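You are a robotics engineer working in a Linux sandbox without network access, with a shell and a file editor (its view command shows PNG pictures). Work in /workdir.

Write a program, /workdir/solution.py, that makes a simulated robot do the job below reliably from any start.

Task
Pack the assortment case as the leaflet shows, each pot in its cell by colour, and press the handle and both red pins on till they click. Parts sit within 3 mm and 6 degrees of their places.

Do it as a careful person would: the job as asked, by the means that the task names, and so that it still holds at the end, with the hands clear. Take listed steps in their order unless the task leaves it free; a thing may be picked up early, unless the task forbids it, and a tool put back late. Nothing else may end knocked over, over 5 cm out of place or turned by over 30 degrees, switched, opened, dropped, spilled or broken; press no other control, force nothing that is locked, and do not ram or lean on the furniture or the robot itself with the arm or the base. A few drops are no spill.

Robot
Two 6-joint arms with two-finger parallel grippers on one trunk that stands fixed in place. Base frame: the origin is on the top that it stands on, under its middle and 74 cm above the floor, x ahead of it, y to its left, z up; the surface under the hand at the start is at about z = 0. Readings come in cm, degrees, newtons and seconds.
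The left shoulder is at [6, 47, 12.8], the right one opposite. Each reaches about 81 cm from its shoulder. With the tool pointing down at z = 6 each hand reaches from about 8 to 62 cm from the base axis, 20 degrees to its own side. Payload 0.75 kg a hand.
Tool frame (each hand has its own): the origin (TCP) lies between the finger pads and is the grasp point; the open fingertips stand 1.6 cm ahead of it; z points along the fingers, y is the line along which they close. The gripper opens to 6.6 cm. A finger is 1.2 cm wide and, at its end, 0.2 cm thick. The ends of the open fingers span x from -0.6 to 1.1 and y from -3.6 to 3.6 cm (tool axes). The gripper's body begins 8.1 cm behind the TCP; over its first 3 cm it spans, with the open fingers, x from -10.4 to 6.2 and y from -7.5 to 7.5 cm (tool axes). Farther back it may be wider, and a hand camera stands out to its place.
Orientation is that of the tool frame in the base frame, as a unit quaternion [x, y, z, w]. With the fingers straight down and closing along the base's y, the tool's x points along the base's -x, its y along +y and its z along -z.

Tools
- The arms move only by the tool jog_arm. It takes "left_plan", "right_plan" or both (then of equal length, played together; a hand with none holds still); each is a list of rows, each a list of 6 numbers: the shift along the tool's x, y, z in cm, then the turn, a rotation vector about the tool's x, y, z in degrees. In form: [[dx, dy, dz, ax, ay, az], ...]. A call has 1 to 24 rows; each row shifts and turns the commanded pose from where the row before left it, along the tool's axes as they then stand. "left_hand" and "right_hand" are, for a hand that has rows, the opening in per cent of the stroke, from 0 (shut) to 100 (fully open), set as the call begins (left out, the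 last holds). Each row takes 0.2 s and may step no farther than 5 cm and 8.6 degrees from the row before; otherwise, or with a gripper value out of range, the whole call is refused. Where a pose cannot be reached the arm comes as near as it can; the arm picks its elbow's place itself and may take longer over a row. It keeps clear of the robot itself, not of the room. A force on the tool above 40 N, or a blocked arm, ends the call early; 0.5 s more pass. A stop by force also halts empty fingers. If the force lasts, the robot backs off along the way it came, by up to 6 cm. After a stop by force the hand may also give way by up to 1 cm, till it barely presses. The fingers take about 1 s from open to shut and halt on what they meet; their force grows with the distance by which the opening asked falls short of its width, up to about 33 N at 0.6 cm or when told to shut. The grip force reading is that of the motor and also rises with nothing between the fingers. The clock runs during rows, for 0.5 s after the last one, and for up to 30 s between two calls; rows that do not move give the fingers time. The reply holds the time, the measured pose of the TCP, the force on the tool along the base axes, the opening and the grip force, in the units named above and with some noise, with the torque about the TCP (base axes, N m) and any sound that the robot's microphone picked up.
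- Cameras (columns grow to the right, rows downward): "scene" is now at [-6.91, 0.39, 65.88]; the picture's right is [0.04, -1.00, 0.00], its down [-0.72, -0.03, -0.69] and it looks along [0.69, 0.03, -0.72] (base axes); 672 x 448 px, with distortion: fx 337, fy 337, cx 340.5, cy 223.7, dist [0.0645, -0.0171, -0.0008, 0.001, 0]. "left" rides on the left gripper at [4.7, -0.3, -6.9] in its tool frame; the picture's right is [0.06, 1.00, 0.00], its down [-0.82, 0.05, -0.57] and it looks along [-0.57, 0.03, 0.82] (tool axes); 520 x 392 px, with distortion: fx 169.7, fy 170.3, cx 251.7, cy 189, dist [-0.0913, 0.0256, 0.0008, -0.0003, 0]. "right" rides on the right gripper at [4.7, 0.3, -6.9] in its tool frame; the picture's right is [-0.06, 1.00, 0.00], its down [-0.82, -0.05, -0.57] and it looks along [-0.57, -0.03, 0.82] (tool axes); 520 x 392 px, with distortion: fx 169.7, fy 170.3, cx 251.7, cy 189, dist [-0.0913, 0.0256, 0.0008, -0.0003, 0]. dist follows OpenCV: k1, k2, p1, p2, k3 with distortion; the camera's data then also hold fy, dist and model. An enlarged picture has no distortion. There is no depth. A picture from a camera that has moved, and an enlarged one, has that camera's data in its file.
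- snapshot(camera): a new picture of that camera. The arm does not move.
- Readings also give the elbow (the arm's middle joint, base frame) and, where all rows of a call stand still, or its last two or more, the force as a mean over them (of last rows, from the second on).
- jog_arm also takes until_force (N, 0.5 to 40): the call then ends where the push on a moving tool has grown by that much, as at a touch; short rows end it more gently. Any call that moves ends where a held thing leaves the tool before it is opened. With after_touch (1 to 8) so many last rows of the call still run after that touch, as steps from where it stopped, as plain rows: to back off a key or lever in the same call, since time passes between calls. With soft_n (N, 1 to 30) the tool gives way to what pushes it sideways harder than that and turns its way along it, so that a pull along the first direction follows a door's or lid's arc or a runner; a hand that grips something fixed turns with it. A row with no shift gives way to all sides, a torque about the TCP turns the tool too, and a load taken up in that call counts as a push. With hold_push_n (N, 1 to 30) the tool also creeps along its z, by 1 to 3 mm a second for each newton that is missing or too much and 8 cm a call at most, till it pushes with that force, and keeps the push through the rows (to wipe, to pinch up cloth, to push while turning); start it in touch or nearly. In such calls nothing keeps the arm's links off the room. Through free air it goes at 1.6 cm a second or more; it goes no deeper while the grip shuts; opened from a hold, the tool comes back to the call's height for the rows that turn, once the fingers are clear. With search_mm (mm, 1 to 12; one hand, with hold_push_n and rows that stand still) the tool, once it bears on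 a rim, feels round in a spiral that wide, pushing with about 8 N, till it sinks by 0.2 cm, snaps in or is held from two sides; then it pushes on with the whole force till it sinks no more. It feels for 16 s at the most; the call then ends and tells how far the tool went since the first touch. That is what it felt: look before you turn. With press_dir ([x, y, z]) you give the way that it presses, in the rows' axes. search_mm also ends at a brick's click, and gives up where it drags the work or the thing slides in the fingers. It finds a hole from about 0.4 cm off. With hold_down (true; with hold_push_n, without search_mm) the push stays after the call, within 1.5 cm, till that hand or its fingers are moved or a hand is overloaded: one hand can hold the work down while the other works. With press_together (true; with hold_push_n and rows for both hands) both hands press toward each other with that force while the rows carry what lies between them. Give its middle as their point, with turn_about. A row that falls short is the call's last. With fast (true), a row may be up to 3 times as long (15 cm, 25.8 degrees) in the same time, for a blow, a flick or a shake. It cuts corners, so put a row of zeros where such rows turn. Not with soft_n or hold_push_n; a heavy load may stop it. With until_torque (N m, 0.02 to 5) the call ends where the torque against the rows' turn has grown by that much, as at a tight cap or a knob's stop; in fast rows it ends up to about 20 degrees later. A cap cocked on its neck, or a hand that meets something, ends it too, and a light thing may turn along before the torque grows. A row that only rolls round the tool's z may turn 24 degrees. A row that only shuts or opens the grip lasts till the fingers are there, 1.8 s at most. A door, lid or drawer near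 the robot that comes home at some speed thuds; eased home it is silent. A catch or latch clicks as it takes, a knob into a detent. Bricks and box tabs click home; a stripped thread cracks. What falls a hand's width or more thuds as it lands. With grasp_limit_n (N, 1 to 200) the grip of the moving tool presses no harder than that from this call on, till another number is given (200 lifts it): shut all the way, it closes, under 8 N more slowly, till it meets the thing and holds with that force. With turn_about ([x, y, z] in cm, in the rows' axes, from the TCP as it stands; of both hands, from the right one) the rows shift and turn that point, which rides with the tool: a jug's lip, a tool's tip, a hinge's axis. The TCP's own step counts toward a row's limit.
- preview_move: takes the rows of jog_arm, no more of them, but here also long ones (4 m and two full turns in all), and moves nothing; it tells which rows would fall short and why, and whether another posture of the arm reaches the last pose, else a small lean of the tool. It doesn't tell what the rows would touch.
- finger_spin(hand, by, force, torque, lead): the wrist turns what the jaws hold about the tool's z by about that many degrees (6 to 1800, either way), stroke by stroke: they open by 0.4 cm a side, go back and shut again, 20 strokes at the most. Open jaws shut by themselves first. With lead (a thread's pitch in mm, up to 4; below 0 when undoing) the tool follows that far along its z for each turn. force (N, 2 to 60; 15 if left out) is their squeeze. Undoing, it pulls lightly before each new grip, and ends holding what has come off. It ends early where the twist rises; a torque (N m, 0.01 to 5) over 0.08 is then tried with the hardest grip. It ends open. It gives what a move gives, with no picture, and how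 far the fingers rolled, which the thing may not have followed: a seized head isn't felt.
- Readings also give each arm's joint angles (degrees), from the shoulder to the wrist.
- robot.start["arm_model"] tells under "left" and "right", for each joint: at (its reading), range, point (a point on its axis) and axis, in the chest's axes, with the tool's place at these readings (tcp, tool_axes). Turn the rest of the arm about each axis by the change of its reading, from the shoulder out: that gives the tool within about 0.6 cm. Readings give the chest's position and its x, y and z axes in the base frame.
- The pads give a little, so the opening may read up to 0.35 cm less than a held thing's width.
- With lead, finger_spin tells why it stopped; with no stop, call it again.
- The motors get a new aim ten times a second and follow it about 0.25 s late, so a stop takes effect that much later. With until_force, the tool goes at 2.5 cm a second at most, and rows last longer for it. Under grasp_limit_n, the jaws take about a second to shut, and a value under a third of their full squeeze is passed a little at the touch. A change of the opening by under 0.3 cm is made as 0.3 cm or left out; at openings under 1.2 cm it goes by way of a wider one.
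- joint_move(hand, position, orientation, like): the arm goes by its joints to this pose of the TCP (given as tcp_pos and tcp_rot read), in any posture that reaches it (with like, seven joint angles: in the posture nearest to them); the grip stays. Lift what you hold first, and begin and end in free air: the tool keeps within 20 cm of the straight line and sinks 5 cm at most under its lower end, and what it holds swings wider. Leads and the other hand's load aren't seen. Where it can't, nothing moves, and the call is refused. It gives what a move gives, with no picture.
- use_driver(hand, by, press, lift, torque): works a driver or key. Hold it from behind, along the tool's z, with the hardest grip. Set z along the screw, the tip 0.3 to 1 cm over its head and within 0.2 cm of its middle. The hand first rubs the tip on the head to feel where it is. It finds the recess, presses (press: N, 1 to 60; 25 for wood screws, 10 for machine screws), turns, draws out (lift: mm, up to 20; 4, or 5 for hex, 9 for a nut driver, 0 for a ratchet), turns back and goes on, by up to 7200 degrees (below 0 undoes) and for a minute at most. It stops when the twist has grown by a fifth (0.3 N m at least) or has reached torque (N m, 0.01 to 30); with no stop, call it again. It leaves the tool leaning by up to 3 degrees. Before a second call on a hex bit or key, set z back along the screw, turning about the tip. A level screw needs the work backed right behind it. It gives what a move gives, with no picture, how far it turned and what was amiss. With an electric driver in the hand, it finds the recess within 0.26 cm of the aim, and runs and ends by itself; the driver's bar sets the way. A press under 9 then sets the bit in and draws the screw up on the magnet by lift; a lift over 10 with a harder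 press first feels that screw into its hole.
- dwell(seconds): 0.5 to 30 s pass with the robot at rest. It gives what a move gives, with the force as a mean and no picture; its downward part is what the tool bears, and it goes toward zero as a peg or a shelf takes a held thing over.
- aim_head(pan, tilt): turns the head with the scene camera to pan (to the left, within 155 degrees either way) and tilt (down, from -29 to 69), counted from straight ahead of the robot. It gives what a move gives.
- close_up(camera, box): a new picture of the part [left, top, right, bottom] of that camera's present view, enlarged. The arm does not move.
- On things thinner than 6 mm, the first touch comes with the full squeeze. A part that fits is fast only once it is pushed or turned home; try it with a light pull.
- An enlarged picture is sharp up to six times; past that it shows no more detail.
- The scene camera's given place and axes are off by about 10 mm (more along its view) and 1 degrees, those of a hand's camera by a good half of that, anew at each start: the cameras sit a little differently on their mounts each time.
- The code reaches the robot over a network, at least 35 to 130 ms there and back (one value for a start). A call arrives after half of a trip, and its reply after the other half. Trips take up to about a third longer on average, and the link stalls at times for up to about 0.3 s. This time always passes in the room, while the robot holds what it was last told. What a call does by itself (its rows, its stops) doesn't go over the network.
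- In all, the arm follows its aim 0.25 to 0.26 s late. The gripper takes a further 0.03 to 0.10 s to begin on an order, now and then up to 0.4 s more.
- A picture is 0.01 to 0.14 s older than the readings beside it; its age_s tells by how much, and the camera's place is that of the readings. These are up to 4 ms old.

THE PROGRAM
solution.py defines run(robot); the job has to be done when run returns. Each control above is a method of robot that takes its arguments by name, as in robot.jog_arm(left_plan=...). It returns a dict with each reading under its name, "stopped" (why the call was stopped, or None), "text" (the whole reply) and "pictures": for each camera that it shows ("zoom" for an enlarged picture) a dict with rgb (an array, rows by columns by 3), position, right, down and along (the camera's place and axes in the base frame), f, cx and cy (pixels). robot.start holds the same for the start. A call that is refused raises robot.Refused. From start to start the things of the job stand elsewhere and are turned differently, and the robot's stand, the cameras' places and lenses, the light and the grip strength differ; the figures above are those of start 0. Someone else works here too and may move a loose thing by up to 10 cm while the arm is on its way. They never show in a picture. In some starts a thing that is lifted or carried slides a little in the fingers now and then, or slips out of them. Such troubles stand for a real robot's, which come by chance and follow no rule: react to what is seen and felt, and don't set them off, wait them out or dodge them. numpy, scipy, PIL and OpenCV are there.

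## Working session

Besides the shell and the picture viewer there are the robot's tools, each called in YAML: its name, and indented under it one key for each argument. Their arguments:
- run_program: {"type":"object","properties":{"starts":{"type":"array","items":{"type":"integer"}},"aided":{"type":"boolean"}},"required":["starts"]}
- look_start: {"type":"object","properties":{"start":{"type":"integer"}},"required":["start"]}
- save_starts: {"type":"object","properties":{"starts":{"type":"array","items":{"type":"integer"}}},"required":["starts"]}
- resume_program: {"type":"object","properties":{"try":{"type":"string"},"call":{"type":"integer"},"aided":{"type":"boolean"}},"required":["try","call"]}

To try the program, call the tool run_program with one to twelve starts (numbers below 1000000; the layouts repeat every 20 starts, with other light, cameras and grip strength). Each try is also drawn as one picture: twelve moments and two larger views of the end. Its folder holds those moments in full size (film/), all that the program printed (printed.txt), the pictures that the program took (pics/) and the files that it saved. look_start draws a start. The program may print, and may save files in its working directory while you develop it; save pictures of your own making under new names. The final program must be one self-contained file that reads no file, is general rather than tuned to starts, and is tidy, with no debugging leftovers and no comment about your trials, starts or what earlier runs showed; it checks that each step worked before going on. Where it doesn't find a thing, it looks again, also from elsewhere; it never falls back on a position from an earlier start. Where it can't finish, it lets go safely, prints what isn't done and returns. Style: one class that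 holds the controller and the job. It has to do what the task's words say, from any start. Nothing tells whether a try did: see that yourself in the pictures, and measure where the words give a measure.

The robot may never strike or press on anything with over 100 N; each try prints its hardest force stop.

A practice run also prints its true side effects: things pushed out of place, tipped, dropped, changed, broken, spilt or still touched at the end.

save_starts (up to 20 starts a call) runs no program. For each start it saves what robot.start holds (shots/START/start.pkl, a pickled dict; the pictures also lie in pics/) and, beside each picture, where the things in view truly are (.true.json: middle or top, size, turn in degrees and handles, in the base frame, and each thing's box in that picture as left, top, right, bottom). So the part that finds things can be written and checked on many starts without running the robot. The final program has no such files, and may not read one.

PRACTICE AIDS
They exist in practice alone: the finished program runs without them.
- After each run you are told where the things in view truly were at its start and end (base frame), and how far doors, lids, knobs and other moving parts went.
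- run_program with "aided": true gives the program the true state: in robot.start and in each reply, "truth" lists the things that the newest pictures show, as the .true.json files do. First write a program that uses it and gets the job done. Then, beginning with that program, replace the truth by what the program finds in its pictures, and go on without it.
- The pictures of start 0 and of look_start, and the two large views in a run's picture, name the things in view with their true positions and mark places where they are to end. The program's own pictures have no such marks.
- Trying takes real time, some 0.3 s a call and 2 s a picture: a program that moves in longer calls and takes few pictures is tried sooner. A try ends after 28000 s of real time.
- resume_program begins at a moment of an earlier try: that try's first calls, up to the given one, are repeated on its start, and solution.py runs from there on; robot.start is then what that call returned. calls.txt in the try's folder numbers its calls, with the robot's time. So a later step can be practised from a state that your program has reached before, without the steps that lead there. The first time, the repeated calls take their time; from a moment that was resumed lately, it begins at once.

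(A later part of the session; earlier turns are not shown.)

```bash
cd /workdir; cat src/50_plan.py src/60_hands.py src/70_job.py
```

```text
    # ------------------------------------------------------------------ keeping clear, and choosing grasps

    @staticmethod
    def hand_balls(opening):
        """Points on a hand, each with the room that it should keep: none at the fingertips."""
        balls = [(4.9, 0, -7.2, 1.8), (0, 0, -14, 5), (0, 0, -20, 5), (-7.5, 0, -12, 4.5)]
        for z in (1.5, 1.1, 0.7, 0.3, -0.2, -0.8, -1.5, -2.3, -3.2, -4.2, -5.2, -6.5):
            low, high, inner, outer = (np.interp(-z, -FINGER[:, 0], FINGER[:, k]) for k in range(1, 5))
            balls += [(x, side * (opening / 2 + y), z, 0.04 * (1.5 - z))
                      for x in np.linspace(low, high, 4) for y in (inner, outer) for side in SIDES]
        balls += [(x, y, z, 1.3) for x in np.linspace(-2.4, 5.4, 5) for y in np.linspace(-7, 7, 8) for z in (-8.8, -11)]
        balls += [(x, y, -8.8, 1.3) for x in (-4.3, -6.2, -8, -9.8) for y in (-2.4, 0, 2.4)]
        return np.array(balls)

    def distance(self, points, ignore=()):
        """How far points lie from the nearest solid, up to about 7 cm; negative inside one."""
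        result = np.full(len(points), 7.0)
        for name, shape in self.shapes.items():
            if any(self.rides_on(name, other) for other in ignore):
                continue
            local = carry(inverse(self.where(name)), points).astype(np.float32)
            near = np.flatnonzero((np.abs(local - shape["middle"]) < shape["half"] + 7).all(1))
            local, planes, rods = local[near].T, shape["planes"], shape["rods"][:, :, None]
            blocks = (planes[:, :, :3] @ local - planes[:, :, 3:]).max(1)
            radial = np.hypot(local[0] - rods[:, 0], local[1] - rods[:, 1]) - rods[:, 4]
            rounds = np.maximum(radial, np.maximum(rods[:, 2] - local[2], local[2] - rods[:, 3]))
            result[near] = np.minimum(result[near], np.vstack([blocks, rounds]).min(0))
        return result

    def clearance(self, hand, q, opening, ignore=(), load=None):
        """The room left around the hand, its forearm and its load, for each row of joint angles."""
        balls = self.hand_balls(opening)
        if load:
            points = carry(self.frames[load][1], self.shapes[load]["edges"][::6, :3])
            balls = np.vstack([balls, np.column_stack([points, np.zeros(len(points))])])
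        elbow, wrist, tool = self.true_chain(hand, q)
        points = balls[:, :3] @ np.swapaxes(tool[:, :3, :3], 1, 2) + tool[:, None, :3, 3]
        forearm = np.linspace(elbow[:, :3, 3], wrist[:, :3, 3], 7, axis=1)
        points, room = np.concatenate([points, forearm], 1), np.r_[balls[:, 3], np.full(7, 5.0)]
        own = [hand, f"{hand} forearm", f"{hand} upper arm"]
        return (self.distance(points.reshape(-1, 3), own + list(ignore)).reshape(len(q), -1) - room).min(1)

    @staticmethod
    def strain(q, reserve=0):
        """What it costs an arm to take rows of joint angles: more near its limits, and inf beyond."""
        margin = np.degrees(np.minimum(q - JOINT_LIMITS[0], JOINT_LIMITS[1] - q)) - reserve
        cost = 0.5 * np.exp(-np.maximum(margin, 0) / 8).sum(-1) + 0.08 * q[..., 3] ** 2 + 0.02 * q[..., 5] ** 2
        return np.where(margin.min(-1) > 0, cost, np.inf)

    def arm_shapes(self):
        return [name for name in self.shapes if name.startswith(HANDS) and not name.endswith("stand")]

    @staticmethod
    def spins(turns):
        return hinge(2, np.arange(turns) * 2 * np.pi / turns, 0)

    def site_costs(self, hand, name, T, holds, gape):
        """For each grasp, the best tool pose on a part that has the pose T, and what that costs."""
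        turns, ignore = KINDS[self.parts[name]].turns, [name] + self.arm_shapes()
        poses = T @ self.spins(turns) @ np.array([hold.pose for hold in holds])[:, None]
        q, tilt = self.joints_for(hand, poses), np.degrees(np.arccos(np.clip(-poses[..., 2, 2], -1, 1)))
        slack = -3 if name in self.held.values() and len(holds) == 1 else 0
        cost = self.strain(q, slack) + self.strain(self.joints_for(hand, backed(poses, 5)), slack) + (tilt / 30) ** 2
        cost[tilt > 65] = np.inf
        for k, hold in enumerate(holds):
            fit, extra = np.flatnonzero(cost[k] < cost[k].min() + 2.5), np.full(turns, np.inf)
            if len(fit):
                room = self.clearance(hand, q[k, fit], hold.width + gape, ignore)
                extra[fit] = np.where(room > -0.2, 2 * np.maximum(0.8 - room, 0) ** 2 + 20 * np.maximum(-room, 0), np.inf)
            cost[k] += extra
        return poses[np.arange(len(holds)), cost.argmin(1)], cost.min(1)

    def spare_site(self, name):
        """A free place in front of the board, in reach of both hands, where a part can be stood."""
        middle = self.where("base")[1, 3]
        spots = np.array([(x, middle + y, 2.5) for y in (0, -6, 6, -12, 12) for x in (-12, -15)])
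        ring = [(x, y, 0) for x in (-2.5, 0, 2.5) for y in (-5, 0, 5)]
        room = [self.distance(spot + ring, ["table", name] + self.arm_shapes()).min() for spot in spots]
        return Site("table", pose(spots[np.argmax(np.minimum(room, 2))] * (1, 1, 0)))

    def endings(self, hand, name, holds, sites):
        """For each grasp, what it costs to put a part down at the best of some sites, and that site."""
        best = [(np.inf, None, False)] * len(holds)
        for (frame, T), onward in sites:
            poses, costs = self.site_costs(hand, name, self.where(frame) @ T, holds, 0.7)
            for k, hold in enumerate(holds):
                if costs[k] + hold.cost + onward < best[k][0] and (hold.final or onward):
                    turned = inverse(self.where(frame)) @ poses[k] @ inverse(hold.pose)
                    best[k] = costs[k] + hold.cost + onward, Site(frame, turned), not onward
        return best

    def route(self, name, site):
        """The best way to get a part to a site: directly, from hand to hand, or by a spare place."""
        kind, sites, starts = KINDS[self.parts[name]], [(site, 0)], {}
        for hand in HANDS:
            if self.held[hand] == name:
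                hold = self.grasp[hand]._replace(pose=inverse(self.frames[name][1]))
                starts[hand] = [hold], [None], np.zeros(1)
            elif name not in self.held.values():
                starts[hand] = kind.grasps, *self.site_costs(hand, name, self.where(name), kind.grasps, GAPE)

        def direct():
            return min((Route(costs[k] + cost, hand, holds[k], picks[k], None, *ending)
                        for hand, (holds, picks, costs) in starts.items()
                        for k, (cost, *ending) in enumerate(self.endings(hand, name, holds, sites))),
                       key=lambda route: route.cost)

        best = direct()
        if best.cost > DETOUR and self.parts[name].endswith(("pot", "handle")) and "lid" not in name:
            spare = self.spare_site(name)
            onward = min(np.min(self.site_costs(hand, name, spare.pose, kind.grasps, GAPE)[1] + [
                ending[0] for ending in self.endings(hand, name, kind.grasps, sites)]) for hand in HANDS)
            sites.append((spare, DETOUR + onward))
            best = direct()
        for hand, (holds, picks, costs) in starts.items():
            if costs.min() + DETOUR < best.cost and "lid" not in name:
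                best = self.passing_route(name, hand, holds, picks, costs, sites, best)
        if not np.isfinite(best.cost):
            raise Trouble(f"the {name} is out of reach")
        return best

    def passing_route(self, name, giver, holds, picks, costs, sites, best):
        """A route with a meeting of the hands above the free table, if one beats the best so far."""
        kind, taker = KINDS[self.parts[name]], HANDS[giver == "left"]
        endings = self.endings(taker, name, kind.grasps, sites)
        takes = [(hold._replace(pose=spin @ hold.pose), ending) for hold, ending in zip(kind.grasps, endings)
                 if ending[0] + costs.min() + DETOUR < best.cost for spin in self.spins(min(kind.turns, 12))]
        gives = np.flatnonzero(np.isfinite(costs))
        if not takes:
            return best
        meetings = np.tile(np.eye(4), (4000, 1, 1))
        meetings[:, :3, :3] = Rotation.from_quat(self.random.normal(size=(4000, 4))).as_matrix()
        meetings[:, :3, 3] = self.random.uniform((15, -10, 12), (27, 10, 19), (4000, 3)) - meetings[:, :3, :3] @ kind.anchor

        def effort(hand, tool):
            T = meetings @ tool
            return (self.strain(self.solve(hand, T), 5) + 0.5 * (1 + T[:, 2, 2]) ** 2).astype(np.float32)

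        taking = np.array([effort(taker, hold.pose) + effort(taker, hold.pose @ pose(-9 * Z)) for hold, _ in takes])
        options = []
        for k in gives:
            efforts = effort(giver, holds[k].pose) + taking / 2
            for (hold, ending), row in zip(takes, efforts):
                if np.linalg.norm((hold.pose - holds[k].pose) @ (0, 0, -11, 1)) > 16:
                    options += [(costs[k] + DETOUR + row[m] + ending[0], k, hold, self.where("base") @ meetings[m])
                                for m in np.argpartition(row, 2)[:2]]
        for cost, k, hold, T in sorted(options, key=lambda option: option[0])[:1500]:
            if cost < best.cost and self.can_meet(name, giver, holds[k], taker, hold, T):
                return Route(cost, giver, holds[k], picks[k], (T, hold), None, False)
        return best

    def can_meet(self, name, giver, given, taker, taken, T):
        """Whether both hands have room to hold a part at pose T, and to come and go."""
        saved, room = (self.q[giver], self.opening[giver]), np.inf
        for back in (0, 6):
            self.q[giver] = self.joints_for(giver, T @ given.pose @ pose(-back * Z))
            self.opening[giver] = given.width + GAPE
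            self.draw_arm(giver)
            ways = T @ taken.pose @ np.array([pose(-far * Z) for far in ((0,) if back else (0, 3, 9))])
            room = min(room, self.clearance(taker, self.joints_for(taker, ways), taken.width + GAPE, [name]).min())
            if room > 0.2:
                own = self.clearance(giver, self.q[giver][None], given.width, [name] + self.arm_shapes())[0]
                room = min(room, own - 1, 1 - self.strain(self.q[giver]) / 10)
            if room <= 0.2:
                break
        self.q[giver], self.opening[giver] = saved
        self.draw_arm(giver)
        return room > 0.2

    def viewpoint(self, hand, T, distance=8):
        """A tool pose from which the hand's camera sees a frame's origin, from its x side if it can."""
        leans = [np.eye(3)] + [about(about(Z, way) @ X, tilt) for way in range(0, 360, 45) for tilt in (15, 30)]
        poses = np.array([pose(T[:3, 3], lean @ about(Z, yaw) @ DOWN) @ pose((0.4 * distance, 0, -distance))
                          for lean in leans for yaw in range(0, 360, 30)])
        q, sight = self.joints_for(hand, poses), unit((poses @ self.mount[hand])[:, :3, 3] - T[:3, 3])
        cost = self.strain(q) + 0.3 * np.linalg.norm(q - self.q[hand], axis=1) + 3 * (1 + poses[:, 2, 2])
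        cost += 6 * np.maximum(0.5 - np.abs(sight @ T[:3, 0]), 0)
        for k in np.argsort(cost)[:np.isfinite(cost).sum()]:
            if self.clearance(hand, q[k:k + 1], FULL_OPENING)[0] > 1.2:
                return poses[k]
        raise Trouble("there is no place to look from")

    def travel(self, hand, T, opening=None):
        """Takes the tool to a pose by its joints, lifting the arm on the way as far as it takes."""
        if not self.in_step[hand]:
            self.get_in_step(hand)
        start, goal = self.q[hand], self.joints_for(hand, T)
        if opening is not None and abs(opening - self.opening[hand]) > 0.15:
            self.grip(hand, opening)
        share = self.eased(max(np.degrees(np.abs(goal - start) * (1.5, 1.5, 1.2, 1, 1, 1)).max() / 5, 4))
        level, best = start + np.outer(share, goal - start), (-np.inf, None)
        for lift in np.radians([0, 2, 4, 7, 11, 16, 24]):
            path = level
            if lift:
                up = np.outer(self.eased(np.degrees(lift) / 2), -lift * np.eye(6)[1])
                path = np.vstack([start + up, level + up[-1], goal + up[-1] - up])
            room = self.clearance(hand, np.vstack([start, path]), self.opening[hand], load=self.held[hand])
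            way = np.r_[0, np.cumsum(np.linalg.norm(np.diff(np.vstack([start, path]), axis=0), axis=1))]
            wanted = np.minimum(np.minimum(room[0] + 3 * way, room[-1] + 3 * (way[-1] - way)) - 0.15, 0.9)
            best = max(best, ((room - wanted).min(), path), key=lambda pair: pair[0])
            if best[0] >= 0:
                break
        if best[0] < -0.8:
            raise Trouble("there is no clear way for the arm")
        if not self.follow(hand, best[1]):
            raise Trouble("the arm met something on its way")

    def rest_pose(self, hand):
        side = np.sign(self.shoulder[hand][1])
        return self.where("base") @ pose((22, side * 50, 20), DOWN)

    def park(self, hand):
        """Folds an arm back, out of the other's way and out of the scene camera's view of the kit."""
        if apart(self.where(hand), self.rest_pose(hand))[0] > 3:
            self.travel(hand, self.rest_pose(hand))

    # ------------------------------------------------------------------ taking, passing and releasing parts

    def attach(self, name, parent):
        T = self.where(name)
        self.place(name, T if parent is None else inverse(self.where(parent)) @ T, parent)

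    def loosen(self, name, shift, degrees, point=None):
        """Allows for a part to have shifted, and turned about a point of it."""
        root = spread(shift, degrees)
        root[:3, 3:] = np.cross(np.eye(3), self.shapes[name]["middle"] if point is None else point) @ root[3:, 3:]
        self.doubt[name] = widen(self.doubt[name], root)

    def find_again(self, hand, name, also=(), scene=True, point=None):
        """Looks at a part, twice and with a wider search if need be.  Returns whether it is there."""
        if name in self.look(hand, [name, *also], scene):
            return True
        self.loosen(name, 0.5, 9, point)
        return name in self.look(hand, [name, *also], True)

    def lose(self, name):
        """Forgets a part that is not where it should be, so that it will be searched for."""
        self.held = {hand: None if held == name else held for hand, held in self.held.items()}
        self.seated.pop(name, None)
        self.drop_part(name)
        raise Trouble(f"the {name} is not where it should be")

    def holding(self, hand):
        """Whether the fingers are held apart by about the width of the part."""
        width = self.grasp[hand].width
        return max(width - 0.6, 0.06) < self.opening[hand] < width + 0.5

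    def watch(self, hand, also=(), scene=True):
        """Checks that the hand still has its part, and finds how it sits in the fingers now."""
        name = self.held[hand]
        pads = carry(inverse(self.frames[name][1]), PAD)
        self.loosen(name, 0.1, 1.5, pads)
        if not self.holding(hand) or not self.find_again(hand, name, also, scene, pads):
            self.lose(name)

    def close_in(self, hand, name, grasp, aim, approach):
        """Brings the open fingers round a part, steering by its picture, and shuts them."""
        self.glide(hand, approach(self.where(name) @ aim, 1.8))
        if not self.find_again(hand, name, scene=False):
            self.lose(name)
        self.glide(hand, self.where(name) @ aim, 0.7)
        self.settle(hand, self.where(name) @ aim, 0.2)
        if apart(self.where(hand), self.where(name) @ aim)[0] > 0.6:
            raise Trouble(f"the fingers do not get round the {name}")
        self.grasp[hand] = grasp
        self.grip(hand, 0)
        if not self.holding(hand):
            self.grip(hand, grasp.width + GAPE)
            self.loosen(name, 0.5, 8)
            raise Trouble(f"the fingers missed the {name}")

    def take(self, hand, name, grasp, T):
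        """Picks up a part with the tool at about pose T."""
        self.park(HANDS[hand == "left"])
        aim = inverse(self.where(name)) @ T
        self.travel(hand, backed(T, 5), grasp.width + GAPE)
        self.loosen(name, 0.15, 1.5)
        if not self.find_again(hand, name, scene=np.linalg.norm(self.doubt[name][:3]) > 0.6):
            self.lose(name)
        far, angle = apart(T, self.where(name) @ aim)
        if far > 0.8 or angle > 8:
            return
        self.close_in(hand, name, grasp, aim, backed)
        self.attach(name, hand)
        self.held[hand] = name
        self.seated.pop(name, None)
        self.glide(hand, raised(self.where(hand), 3.5), free=False)
        self.loosen(name, 0.15, 3)
        self.watch(hand)

    def hand_over(self, giver, name, T, grasp):
        """Holds a part at pose T for the other hand to take with a grasp."""
        taker = HANDS[giver == "left"]

        def drawn_back(tool, distance):
            return tool @ pose(-distance * Z)

        self.travel(giver, T @ inverse(self.frames[name][1]))
        self.watch(giver)
        self.travel(taker, drawn_back(self.where(name) @ grasp.pose, 9), grasp.width + GAPE)
        self.look(taker)
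        self.glide(taker, drawn_back(self.where(name) @ grasp.pose, 4.5))
        self.loosen(name, 0.2, 1)
        if not self.find_again(taker, name, scene=False):
            self.glide(taker, drawn_back(self.where(taker), 5))
            raise Trouble(f"the {taker} hand does not see the {name}")
        try:
            self.close_in(taker, name, grasp, grasp.pose, drawn_back)
        except Trouble:
            self.glide(taker, drawn_back(self.where(taker), 7), free=False)
            raise
        self.attach(name, taker)
        self.held[giver], self.held[taker] = None, name
        self.grip(giver, self.grasp[giver].width + GAPE)
        self.glide(giver, drawn_back(self.where(giver), 6))
        self.park(giver)
        self.loosen(name, 0.2, 3)
        self.watch(taker)

    def release(self, hand, frame):
        """Lets go of the held part, which then belongs to a frame, and draws the hand back."""
        name = self.held[hand]
        self.relax(hand)
        self.attach(name, frame)
        self.held[hand] = None
        self.grip(hand, self.opening[hand] + 0.9)
        self.glide(hand, backed(self.where(hand), 4), 0.7, free=False)
        self.loosen(name, 0.2, 3)

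    def fetch(self, name, site):
        """Gets a part into a hand that can fit it at a site.  Returns the hand, and the site turned to suit it."""
        for _ in range(8):
            route = self.route(name, site)
            if self.held[route.hand] != name:
                self.take(route.hand, name, route.grasp, route.pick)
            elif route.meeting:
                self.hand_over(route.hand, name, *route.meeting)
            elif route.final:
                return route.hand, route.site
            else:
                self.stand(route.hand, route.site, 3)
        raise Trouble(f"no grasp serves for the {name}")

    # ------------------------------------------------------------------ fitting parts

    def aim(self, hand, site, height=0.0):
        """The tool pose that has the held part at a height above a site."""
        return raised(self.where(site.frame) @ site.pose, height) @ inverse(self.frames[self.held[hand]][1])

    def misfit(self, name, site):
        """How far a part's foot is across from a site and above it, and by how many degrees it leans."""
        D = inverse(self.where(site.frame) @ site.pose) @ self.where(name)
        return np.hypot(D[0, 3], D[1, 3]), D[2, 3], np.degrees(np.arccos(np.clip(D[2, 2], -1, 1)))

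    def arrive(self, hand, site, height, also=()):
        """Carries the held part to a height above a site."""
        self.travel(hand, self.aim(hand, site, height))
        self.watch(hand, also)

    def line_up(self, hand, site, height, tolerance=0.07, also=()):
        """Holds the part at a height right above a site, as the pictures show it."""
        self.glide(hand, self.aim(hand, site, height), 0.7)
        for _ in range(3):
            before = self.aim(hand, site, height)
            self.watch(hand, also)
            self.settle(hand, self.aim(hand, site, height), tolerance)
            if apart(before, self.aim(hand, site, height))[0] < 0.25:
                break

    def lower(self, hand, site, most=8):
        """Lowers the held part till it is down or bears some newtons.  Returns how high it still is."""
        name = self.held[hand]
        T = raised(self.where(hand), -self.misfit(name, site)[1])
        self.glide(hand, raised(T, -0.1), 0.3, free=False)
        for newtons in range(2, most + 1, 3):
            if self.misfit(name, site)[1] < 0.04:
                break
            self.bear_down(hand, self.joints_for(hand, T), newtons)
        return self.misfit(name, site)[1]

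    def stand(self, hand, site, height):
        """Stands the held part on a site, coming down from a height."""
        name = self.held[hand]
        self.arrive(hand, site, height)
        self.line_up(hand, site, 0.5, 0.08 if site.frame == "case" else 0.3)
        if self.lower(hand, site, 5) > 0.35:
            raise Trouble(f"the {name} does not go down")
        self.release(hand, site.frame)
        if not self.find_again(hand, name):
            self.lose(name)

    def fit_pot(self, hand, site):
        name = self.held[hand]
        self.stand(hand, site, 5.8)
        across, height, lean = self.misfit(name, site)
        if across > 0.2 or height > 0.25 or lean > 4:
            raise Trouble(f"the {name} stands askew in its cell")

    def fit_divider(self, hand, site):
        """Puts the far end of a divider into its slot first, and slides it to the wall before levelling it."""
        name = self.held[hand]
        half, depth = self.shapes[name]["half"][1], RIM - FLOOR
        way = -np.sign(carry(inverse(self.frames[name][1]), PAD)[1])

        def slanted(drop, slide):
            return Site(site.frame, site.pose @ pose(way * slide * Y, about(X, -way * np.degrees(drop / half))))

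        self.arrive(hand, slanted(0.45, -0.12), depth + 2.5)
        self.line_up(hand, slanted(0.45, -0.12), depth + 0.45 + 0.45)
        for drop, slide, height in ((0.45, -0.12, depth - 0.25), (0.45, 0.25, depth - 0.25), (0.3, 0.2, depth - 1), (0, 0, 1)):
            self.glide(hand, self.aim(hand, slanted(drop, slide), height), 0.3, free=False)
            if self.misfit(name, site)[1] > height + 0.5:
                raise Trouble(f"the {name} does not enter its slots")
        if self.lower(hand, site) > 0.3:
            raise Trouble(f"the {name} does not go down")
        self.release(hand, site.frame)
        self.inspect(hand, name)
        across, height, lean = self.misfit(name, site)
        if across > 0.3 or height > 0.2 or abs(self.where(name)[2, 1]) * half > 0.25:
            raise Trouble(f"the {name} sits askew")

    def inspect(self, hand, name):
        """Looks at a part from its side."""
        self.travel(hand, self.viewpoint(hand, self.where(name) @ pose(self.shapes[name]["middle"])), FULL_OPENING)
        self.loosen(name, 0.2, 4)
        if not self.find_again(hand, name):
            self.lose(name)

    def press_home(self, hand, site, also=()):
        """Presses the held part down, harder and harder, till it clicks."""
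        name, self.clicked = self.held[hand], False
        self.lower(hand, site, 5)
        for newtons in (9, 14, 19, 24, 29, 33):
            if self.clicked or not self.bear_down(hand, self.joints_for(hand, raised(
                    self.where(hand), -max(self.misfit(name, site)[1], 0))) * 0.5 + 0.5 * self.q[hand], newtons):
                break
        self.relax(hand)
        self.watch(hand, also)
        if not self.clicked:
            raise Trouble(f"the {name} does not click")

    def fit_handle(self, hand, site):
        name, lid = self.held[hand], site.frame
        self.arrive(hand, site, 3.5, [lid])
        if not self.find_again(hand, lid):
            self.lose(lid)
        self.line_up(hand, site, 1.3, also=[lid])
        self.press_home(hand, site)
        self.glide(hand, raised(self.where(hand), 2.5), 0.5, free=False)
        if lid in self.look(hand, [lid], True):
            raise Trouble("the handle does not hold on the lid")
        T = self.where(name) @ pose(-3.6 * Z)
        for part in (name, lid):
            self.drop_part(part)
        self.kit.subtract(["handle", "lid"])
        self.kit["lid with handle"] += 1
        self.held[hand] = self.add_part("lid with handle", T, spread(0.1, 1))
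        self.attach(self.held[hand], hand)
        self.watch(hand)

    def fit_lid(self, hand, site):
        name = self.held[hand]
        self.arrive(hand, site, 4.2)
        self.line_up(hand, site, RIM - LUG + 0.5)
        if self.lower(hand, site) > 0.25:
            raise Trouble("the lid does not go down")
        self.release(hand, site.frame)
        self.inspect(hand, name)
        across, height, lean = self.misfit(name, site)
        if across > 0.25 or height > 0.2 or lean > 1.5:
            raise Trouble("the lid sits askew")

    def fit_pin(self, hand, site):
        name = self.held[hand]
        self.arrive(hand, site, 5)
        self.line_up(hand, site, 1.9 + 0.4)
        self.press_home(hand, site)
        self.release(hand, site.frame)
        if not self.find_again(hand, name):
            self.lose(name)
        across, height, lean = self.misfit(name, site)
        if across > 0.3 or height > 0.25 or lean > 5:
            raise Trouble(f"the {name} sits askew")

    # ------------------------------------------------------------------ the job

    def get_ready(self):
        """Finds the kit, reads the leaflet and learns the errors of cameras and arms.  Returns the colours."""
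        for hand in HANDS:
            self.park(hand)
        self.note(self.robot.aim_head(pan=0, tilt=55))
        self.find_kit()
        self.sharpen_scene_camera()
        colours = self.read_leaflet()
        self.kit.update(["long divider"] + 3 * ["short divider"] + [f"{colour} pot" for colour in colours])
        self.kit.update(["pin", "pin", "handle", "lid"])
        self.search()
        for hand, s in zip(HANDS, (1, -1)):
            self.travel(hand, pose((0, s * 14, 20), about(Z, -s * 45) @ DOWN))
            self.find_camera_mount(hand)
            self.grip(hand, FULL_OPENING)
            self.look(hand)
            for point, yaw, tilt in (((4, s * 24, 14), 40, 0), ((2, s * 12, 14), -100, 20), ((0, s * 18, 16), 0, -25)):
                self.travel(hand, pose(point, about(Z, s * yaw) @ about(Y, tilt) @ DOWN))
                self.look(hand)
            self.park(hand)
        return colours

    def choose(self, kind, site):
        """A part of a kind that is not yet fitted: one in a hand, else the one nearest to the site."""
        for searched in (False, True):
            names = [name for name in self.parts if self.parts[name] == kind and name not in self.seated]
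            if names:
                point = (self.where(site.frame) @ site.pose)[:3, 3]
                return min(names, key=lambda name: np.linalg.norm(self.middle(name) - point) * (name not in self.held.values()))
            if not searched:
                self.search(kind)
        raise Trouble(f"no {kind} can be found")

    def recover(self):
        """Gets the hands up and away from the work after a step went wrong."""
        for hand in HANDS:
            if self.where(hand)[2, 3] < 13:
                self.relax(hand)
                self.glide(hand, backed(self.where(hand), 3.5), 0.6, free=False)

    def install(self, kind, site, fit):
        """Fits one part of a kind at a site, trying again when something goes wrong."""
        for _ in range(8):
            try:
                target = Site(self.choose("lid", site), site.pose) if kind == "handle" else site
                name = self.choose(kind, target)
                fit(*self.fetch(name, target))
                self.seated[name] = site
                return
            except Trouble as trouble:
                self.report(trouble)
                self.recover()
        raise Trouble(f"the {kind} could not be fitted")

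    def report(self, trouble):
        print(f"Trying again: {trouble}.")

    def steps(self, colours):
        steps = [("long divider", Site("case", pose(FLOOR * Z)), self.fit_divider)]
        steps += [("short divider", Site("case", pose((0, y, FLOOR), ACROSS)), self.fit_divider) for y in (-CELL, 0, CELL)]
        steps += [(f"{colour} pot", Site("case", T), self.fit_pot) for colour, T in zip(colours, CELLS)]
        steps += [("handle", Site("case", pose(3.6 * Z)), self.fit_handle),
                  ("lid with handle", Site("case", pose(LUG * Z)), self.fit_lid)]
        return steps + [("pin", Site("case", pose((0, s * PIN_HOLE, LUG + 0.5 - 1.9))), self.fit_pin) for s in (1, -1)]
```

```bash
cd /workdir; cat dev/hooks.py dev/e3.py dev/off.py dev/m.py dev/mock.py
```

```text
# ---- development only
import pickle, time, traceback, copy, sys, os
np.set_printoptions(suppress=True,precision=2,linewidth=200)
LOG=open('log.txt','w')
def log(*a): print(*a,file=LOG,flush=True)
class Spy:
    def __init__(s,r):
        s.r=r; s.start=r.start; s.Refused=r.Refused; s.truth=r.start.get('truth') or []; s.n=0; s.calls=[]; s.t=0
    def __getattr__(s,k):
        def f(**a):
            s.n+=1
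            try: x=getattr(s.r,k)(**a)
            except s.r.Refused as e: log(s.n,'REFUSED',k,e); raise
            if x.get('truth'): s.truth=x['truth']
            s.t=x.get('t',s.t)
            s.calls.append((s.n,k,a,{q:(v if q!='pictures' else {c:{m:w for m,w in p.items() if m!='rgb'} for c,p in v.items()}) for q,v in x.items()}))
            extra=[l for l in x.get('text','').split('\n') if l and not l.startswith(('left','right','t:','chest','head pan'))]
            if k not in('snapshot','close_up') and (x.get('stopped') or extra): log('  ',s.n,k,'stopped',x.get('stopped'),extra)
            return x
        return f
TRUE={'long divider':'long divider','short divider':'short divider','handle':'black case handle','lid':'clear case lid','lid with handle':'clear case lid','pin':'red locking pin',**{c+' pot':c+'-lidded pot' for c in CAPS}}
class Dev(Packer):
    def __init__(s,robot):
        s.states=[]; s.O=None; s.pics=[]
        super().__init__(Spy(robot))
        t=[x for x in s.robot.truth if x['name']=='long divider']
        if t: s.O=np.array(t[0]['centre'])-[15.8,25.5,2.3]
    def state(s): return copy.deepcopy({k:v for k,v in s.__dict__.items() if k not in('robot','states','shapes','reply','pics')})
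    def err(s,name):
        if s.O is None: return ''
        c=s.middle(name) if 'with' not in name else carry(s.where(name),2.25*Z); t=[x for x in s.robot.truth if x['name']==TRUE.get(s.parts.get(name),'assortment case')]
        if not t: return 'no truth'
        x=min(t,key=lambda x:np.linalg.norm(np.array(x['centre'])-s.O-c)); T=s.where(name)
        return f"est-true {c-(np.array(x['centre'])-s.O)} true {np.array(x['centre'])-s.O} yaw {x['yaw']}/{np.degrees(np.arctan2(T[1,1],T[0,1])):.1f} tilt {x['tilt']}/{np.degrees(np.arccos(min(T[2,2],1))):.1f}"
    def picture(s,*a,**k):
        p=super().picture(*a,**k); p['n']=s.robot.n; s.pics=s.pics[-3:]+[p]; return p
    def draw(s,pic,names,tag):
        im=pic['rgb'].astype(np.uint8); pr=s.probes(pic,[n for n in names if n in s.shapes])
        if len(pr['solid']):
            o,w=s.edge_hits(pic,pr,np.full(len(pr['solid']),4.)); ok=((np.abs(o)<1.5)&(w>0.25)).any(1)
            for p,g in zip(pr['pixels'].round().astype(int),ok): im[p[1],p[0]]=(0,255,0) if g else (255,0,255)
        cv2.putText(im,f"{pic['n']} {tag}",(4,14),0,.5,(255,255,0),1); os.makedirs('o',exist_ok=True); cv2.imwrite(f"o/{pic['n']:04d}.jpg",im[:,:,::-1],[1,92])
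    def fit(s,*a,**k):
        r=super().fit(*a,**k); s.match=r[1]; return r
    def look(s,hand,parts=(),scene=False,**k):
        s.states.append((s.robot.n,(hand,parts,scene),s.state())); T=s.where(hand); t=time.process_time()
        seen=super().look(hand,parts,scene,**k); m=s.match; marks=[n for n in m if n not in parts]
        log(s.robot.n,'look',hand,'at',s.where(hand)[:3,3],'corr %.2f %.2f'%apart(T,s.where(hand)),'marks',sum(m[n] for n in marks),'cpu %.1f'%(time.process_time()-t))
        for n in parts: log('     ',n,m.get(n),'' if n in seen else 'UNSEEN',s.err(n))
        for p in s.pics[-1-bool(scene):]: s.draw(p,list(m),' '.join(parts))
        return seen
    def settle(s,hand,T,*a):
        n=s.robot.n; e=s.where(hand)[:3,3]-T[:3,3]; super().settle(hand,T,*a); log(s.robot.n,'settle',s.robot.n-n,'from',e,'to',s.where(hand)[:3,3]-T[:3,3],'%.2f'%apart(s.where(hand),T)[1])
    def bear_down(s,hand,q,n):
        T=s.where(hand); r=super().bear_down(hand,q,n); log(s.robot.n,'bear',n,'moved',s.where(hand)[:3,3]-T[:3,3],'F',s.reply[hand+'_force'],'w',s.opening[hand],'CLICK'*s.clicked); return r
    def route(s,name,site):
        t=time.process_time(); s.states.append((s.robot.n,('route',name,site),s.state())); r=super().route(name,site)
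        log('ROUTE',name,'%.2f'%r.cost,r.hand,carry(r.grasp.pose,PAD),r.grasp.pose[:3,2],'meet' if r.meeting else 'final' if r.final else 'spare','cpu %.1f'%(time.process_time()-t))
        if r.meeting: log('   meet at',r.meeting[0][:3,3],'giver z',(r.meeting[0]@r.grasp.pose)[:3,2],'taker z',(r.meeting[0]@r.meeting[1].pose)[:3,2],carry(r.meeting[1].pose,PAD),r.meeting[1].pose[:3,2])
        return r
    def misfit(s,name,site):
        r=super().misfit(name,site)
        if name not in s.held.values(): log('   misfit',name,np.array(r))
        return r
    def lower(s,hand,site,*a):
        r=super().lower(hand,site,*a); log(s.robot.n,'lowered to',np.array(s.misfit(s.held[hand],site))); return r
    def gather(s,pics):
        old=set(s.parts); s.states.append((s.robot.n,'gather',s.state())); t=time.process_time(); super().gather(pics)
        log(s.robot.n,'gather: missing',s.missing(),'cpu %.1f'%(time.process_time()-t))
        for n in s.parts:
            if n not in old and np.linalg.norm(s.doubt[n][:3])>.3: log('     new',n,s.err(n))
    def report(s,t): log(s.robot.n,'!!!! TROUBLE',t); print(s.robot.n,'TROUBLE',t)
    def install(s,kind,site,fit):
        log('=====',kind,site.pose[:3,3],'call',s.robot.n,'t',s.robot.t); super().install(kind,site,fit)
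    def glide(s,hand,T,*a,**k):
        r=super().glide(hand,T,*a,**k); log(s.robot.n,'glide',hand,'err',s.where(hand)[:3,3]-T[:3,3],'%.2f'%apart(s.where(hand),T)[1],'F',s.reply[hand+'_force'],'w',s.opening[hand]); return r
    def travel(s,hand,T,*a,**k):
        r=super().travel(hand,T,*a,**k); log(s.robot.n,'travel',hand,T[:3,3],'err',s.where(hand)[:3,3]-T[:3,3],'q',np.degrees(s.q[hand]).round()); return r
    def grip(s,hand,o):
        super().grip(hand,o); log(s.robot.n,'grip',hand,round(o,2),'->',s.opening[hand],s.reply[hand+'_gripper_force'])
    def save(s):
        s.states.append((s.robot.n,None,s.state()))
        pickle.dump(dict(states=s.states,calls=s.robot.calls,start={k:v for k,v in s.robot.start.items()}),open('dev.pkl','wb'))
def run(robot):
    p=Dev(robot); t=time.time()
    try: trial(p)
    except Exception: log(traceback.format_exc()); print(traceback.format_exc()[-600:])
    log('END calls',p.robot.n,'sim t',p.robot.t,'real',round(time.time()-t),'cpu',round(time.process_time())); p.save()
def trial(p):
    colours=p.get_ready(); log(colours)
    for kind,site,fit in p.steps(colours)[PART]:
        try: p.install(kind,site,fit)
        except Trouble as t: log('GAVE UP',t); print('GAVE UP',t); return
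    for h in HANDS: p.park(h)
PART=slice(12,None)
import sys,glob,pickle,copy,json,time; sys.path.insert(0,'/workdir/dev')
from packer import *
import packer
from mont import mont
np.set_printoptions(suppress=True,precision=2,linewidth=220)
class Run:
    def __init__(s,run):
        s.dir=sorted(glob.glob('/workdir/runs/%s*'%run))[0]; s.D=pickle.load(open(s.dir+'/dev.pkl','rb')); s.calls={c[0]:c for c in s.D['calls']}
        fs=sorted((f for f in glob.glob(s.dir+'/pics/*.png') if '/000_' not in f),key=lambda f:int(f.split('/')[-1].split('_')[0]))
        ns=[c[0] for c in s.D['calls'] if c[3].get('pictures')]; s.files=dict(zip(ns,fs[-len(ns):]))
    def reply(s,n):
        r=dict(s.calls[n][3])
        if r.get('pictures'):
            r['pictures']={c:dict(p,rgb=cv2.imread(s.files[n])[:,:,::-1].copy()) for c,p in r['pictures'].items()}
        return r
    def at(s,n,cls=Packer):
        """the packer as it was at the last saved state with call number <= n; its robot replays from there"""
        m,info,st=[x for x in s.D['states'] if x[0]<=n][-1]; run=s
        class R:
            start=s.D['start']; k=m; Refused=KeyError
            def __getattr__(r,name):
                def f(**a):
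                    r.k+=1; assert run.calls[r.k][1]==name,(r.k,run.calls[r.k][1],name); return run.reply(r.k)
                return f
        p=cls(R()); f0=p.frames; p.__dict__.update(copy.deepcopy(st)); p.info=info; p.frames={**f0,**p.frames}
        for name in p.frames:
            so={'board':BOARD,'case':CASE,'leaflet':LEAFLET,'neighbour':NEIGHBOUR}.get(name) or (KINDS[p.parts[name]].solids if name in p.parts else None)
            if so: p.shapes[name]=p.prepare(so)
        return p
    def pic(s,p,n):
        p.robot.k=n-1; k,a=s.calls[n][1:3]
        return Packer.picture(p,a['camera']) if k=='snapshot' else Packer.picture(p,a['camera'],(0,0,0))
def overlay(v,pic,names,k=1,crop=None):
    im=cv2.resize(pic['rgb'].astype(np.uint8),None,fx=k,fy=k,interpolation=cv2.INTER_CUBIC)
    pr=v.probes(pic,names)
    if len(pr['solid']):
        o,w=v.edge_hits(pic,pr,np.full(len(pr['solid']),4.))
        ok=((np.abs(o)<1.5)&(w>0.25)).any(1)
        for p,g in zip(pr['pixels'],ok):
            q=((p+.5)*k-.5).round().astype(int); im[q[1]:q[1]+1+(k>1),q[0]:q[0]+1+(k>1)]=(0,255,0) if g else (255,0,255)
    if crop is not None:
        c=(v.project(pic,crop[0])*k).astype(int); w,h=crop[1:]; c=np.clip(c,(w//2,h//2),(im.shape[1]-w//2,im.shape[0]-h//2)); im=im[c[1]-h//2:c[1]+h//2,c[0]-w//2:c[0]+w//2]
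    return im
import sys,glob,cv2; sys.path.insert(0,'/workdir/dev')
from mont import mont
# m.py run cols scale n n n ...  (o/ overlays; prefix p for raw pictures)
d=sorted(glob.glob('/workdir/runs/%s*'%sys.argv[1]))[0]; ims=[]
for n in sys.argv[4:]:
    f=[__import__('off').Run(sys.argv[1]).files[int(n[1:])]] if n[0]=='p' else glob.glob(d+'/o/%04d.jpg'%int(n))
    if f: ims.append(cv2.imread(f[0])[:,:,::-1])
    else: print('no',n)
mont(ims,'/tmp/a.png',int(sys.argv[2]),scale=float(sys.argv[3]))
import sys,inspect as I; sys.path.insert(0,'/workdir/dev')
from off import *
class M(Packer):
    def send(s,hand,commands,**o):
        s.rows+=len(commands); s.q[hand]=np.array(commands[-1]); s.draw_arm(hand); return True
    def get_in_step(s,h): pass
    def grip(s,h,o): s.opening[h]=o if o>0 else s.grasp[h].width-.1; s.draw_arm(h)
    def look(s,h,parts=(),scene=False):
        s.npic+=1+bool(scene)
        for n in parts: s.doubt[n]=spread(.05,.5)
        return [] if I.stack()[1].function=='fit_handle' else list(parts)
    def bear_down(s,*a): s.clicked=True; return True
    def report(s,t): print('   TROUBLE',t); raise SystemExit if s.stop else t
    def route(s,name,site):
        t=time.process_time(); r=super().route(name,site)
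        if name not in s.held.values() or not r.final:
            tl=lambda T:'%.0f'%np.degrees(np.arccos(-T[2,2]))
            print('  ',name,'%.1f'%r.cost,r.hand,'pick',tl(r.pick) if r.pick is not None else '-','meet %s %s'%(tl(r.meeting[0]@r.grasp.pose),tl(r.meeting[0]@r.meeting[1].pose)) if r.meeting else ('put ' if r.final else 'spare ')+tl(s.where(r.site.frame)@r.site.pose@r.grasp.pose),'cpu %.1f'%(time.process_time()-t)) if s.verbose or not r.final or r.cost>2 else 0
        return r
for a in sys.argv[1:]:
    s,dy=(a+':0').split(':')[:2]
    r=Run('008_start'+s); p=r.at(99,M); ks=sorted(r.files); p.place('neighbour',pose(),None,NEIGHBOUR); p.verbose=0; p.stop=0
    p.robot.k=ks[6]-1; colours=p.read_leaflet(); pics=[r.pic(p,k) for k in ks[4:6]]
    p.kit.update({'long divider':1,'short divider':3,'red pot':2,'yellow pot':2,'green pot':2,'blue pot':2,'pin':2,'handle':1,'lid':1})
    p.picture=lambda cam,pt,w: min(pics,key=lambda q:np.linalg.norm(p.project(q,pt)-(336,224))); p.gather(pics)
    for n in p.parts:
        T=p.where(n); low=carry(T,p.shapes[n]['edges'][:,:3])[:,2].min()
        if low<0: p.place(n,raised(T,-low))
    p.place('base',pose(-float(dy)*Y)@p.where('base')); p.rows=p.npic=0
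    for h in HANDS: p.lag[h]*=0; p.lag_doubt[h]*=0; p.draw_arm(h)
    packer.FRICTION[:]=1e-9
    print('==',a,inverse(p.where('base'))[:3,3]); t=time.time()
    for st in p.steps(colours):
        try: p.install(*st)
        except Trouble as e: import traceback; print('FAILED',st[0],[f.name for f in traceback.extract_tb(e.__traceback__)]); break
    print('   rows',p.rows,'pics',p.npic,'t %.0f'%(time.time()-t))
```

```bash
cd /workdir; grep -n "TROUBLE\|ROUTE\|=====\|meet\|stopped [^N]\|new \|gather" runs/009_start9/log.txt | cut -c1-220 | head -70
```

```text
3:19 gather: missing ['handle'] cpu 5.2
4:     new blue pot 2 est-true [ 0.03 -0.07  0.06] true [ 11.1 -39.5   1.6] yaw 175.0/3.7 tilt 88/91.4
5:     new red pot 1 est-true [ 0.17 -0.15 -0.14] true [ 16.9 -35.5   3.4] yaw -88.0/90.0 tilt 0/2.4
6:     new red pot 2 est-true [ 0.38 -0.35 -0.5 ] true [  3.8 -40.3   2. ] yaw 134.0/-0.1 tilt 78/79.6
32:===== handle [0.  0.  3.6] call 56 t 112.5
33:60 gather: missing ['handle'] cpu 2.3
34:62 gather: missing ['handle'] cpu 1.3
37:65 gather: missing [] cpu 1.0
38:     new handle 1 est-true [ 0.03  0.04 -0.  ] true [-4.9 28.3  1.7] yaw 164.0/164.5 tilt 90/87.9
40:ROUTE handle 1 6.28 left [0.3 3.6 1.8] [-1.  0.  0.] meet cpu 0.3
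41:   meet at [ -5.62 -17.04  15.91] giver z [-0.69 -0.33 -0.64] taker z [ 0.62  0.16 -0.77] [0.  0.  2.9] [ 0.    0.5  -0.87]
55:ROUTE handle 1 5.61 left [-0.17 -3.57  1.7 ] [ 1.   -0.    0.09] meet cpu 0.2
56:   meet at [-3.44 -6.49 12.96] giver z [-0.66 -0.54 -0.53] taker z [ 0.55  0.26 -0.79] [0.  0.  2.9] [-0.   -0.5  -0.87]
77:ROUTE handle 1 1.20 right [ 0.02 -0.19  2.66] [-0.01 -0.51 -0.86] final cpu 0.0
103:121 !!!! TROUBLE the handle 1 does not click
105:ROUTE handle 1 1.41 right [-0.09  0.36  1.28] [-0.05 -0.41 -0.91] final cpu 0.0
126:   144 jog_arm stopped stopped in row 5 (right hand): the force on the tool passed its limit at 40 N (the readings are from after the stop); the commanded pose is now the measured one ['stops so far: 1, the hardest a
132:148 !!!! TROUBLE the handle 1 does not click
137:ROUTE handle 1 5.58 right [-0.06  0.44  1.07] [-0.01 -0.38 -0.92] spare cpu 0.2
144:   157 jog_arm stopped stopped in row 10 (right hand): the force on the tool passed its limit at 42 N (the readings are from after the stop); the commanded pose is now the measured one ['stops so far: 2, the hardest 
148:   160 jog_arm stopped stopped in row 3 (right hand): the force on the tool passed its limit at 49 N (the readings are from after the stop); the commanded pose is now the measured one ['stops so far: 3, the hardest a
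149:   161 jog_arm stopped stopped in row 3 (right hand): the force on the tool passed its limit at 40 N (the readings are from after the stop); the commanded pose is now the measured one ['stops so far: 4, the hardest a
150:   162 jog_arm stopped stopped in row 3 (right hand): the force on the tool passed its limit at 45 N (the readings are from after the stop); the commanded pose is now the measured one ['stops so far: 5, the hardest a
151:   163 jog_arm stopped stopped in row 3 (right hand): the force on the tool passed its limit at 40 N (the readings are from after the stop); the commanded pose is now the measured one ['stops so far: 6, the hardest a
152:   164 jog_arm stopped stopped in row 3 (right hand): the force on the tool passed its limit at 47 N (the readings are from after the stop); the commanded pose is now the measured one ['stops so far: 7, the hardest a
154:   165 jog_arm stopped stopped in row 23 (right hand): the force on the tool passed its limit at 40 N (the readings are from after the stop); the commanded pose is now the measured one ['stops so far: 8, the hardest 
156:   166 jog_arm stopped stopped in row 4 (right hand): the force on the tool passed its limit at 47 N (the readings are from after the stop); the commanded pose is now the measured one ['stops so far: 9, the hardest a
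158:   167 jog_arm stopped stopped in row 4 (right hand): the force on the tool passed its limit at 44 N (the readings are from after the stop); the commanded pose is now the measured one ['stops so far: 10, the hardest 
161:167 !!!! TROUBLE the handle 1 does not go down
166:170 !!!! TROUBLE the handle 1 is out of reach
171:173 !!!! TROUBLE the handle 1 is out of reach
172:173 !!!! TROUBLE the handle 1 is out of reach
173:173 !!!! TROUBLE the handle 1 is out of reach
174:173 !!!! TROUBLE the handle 1 is out of reach
```

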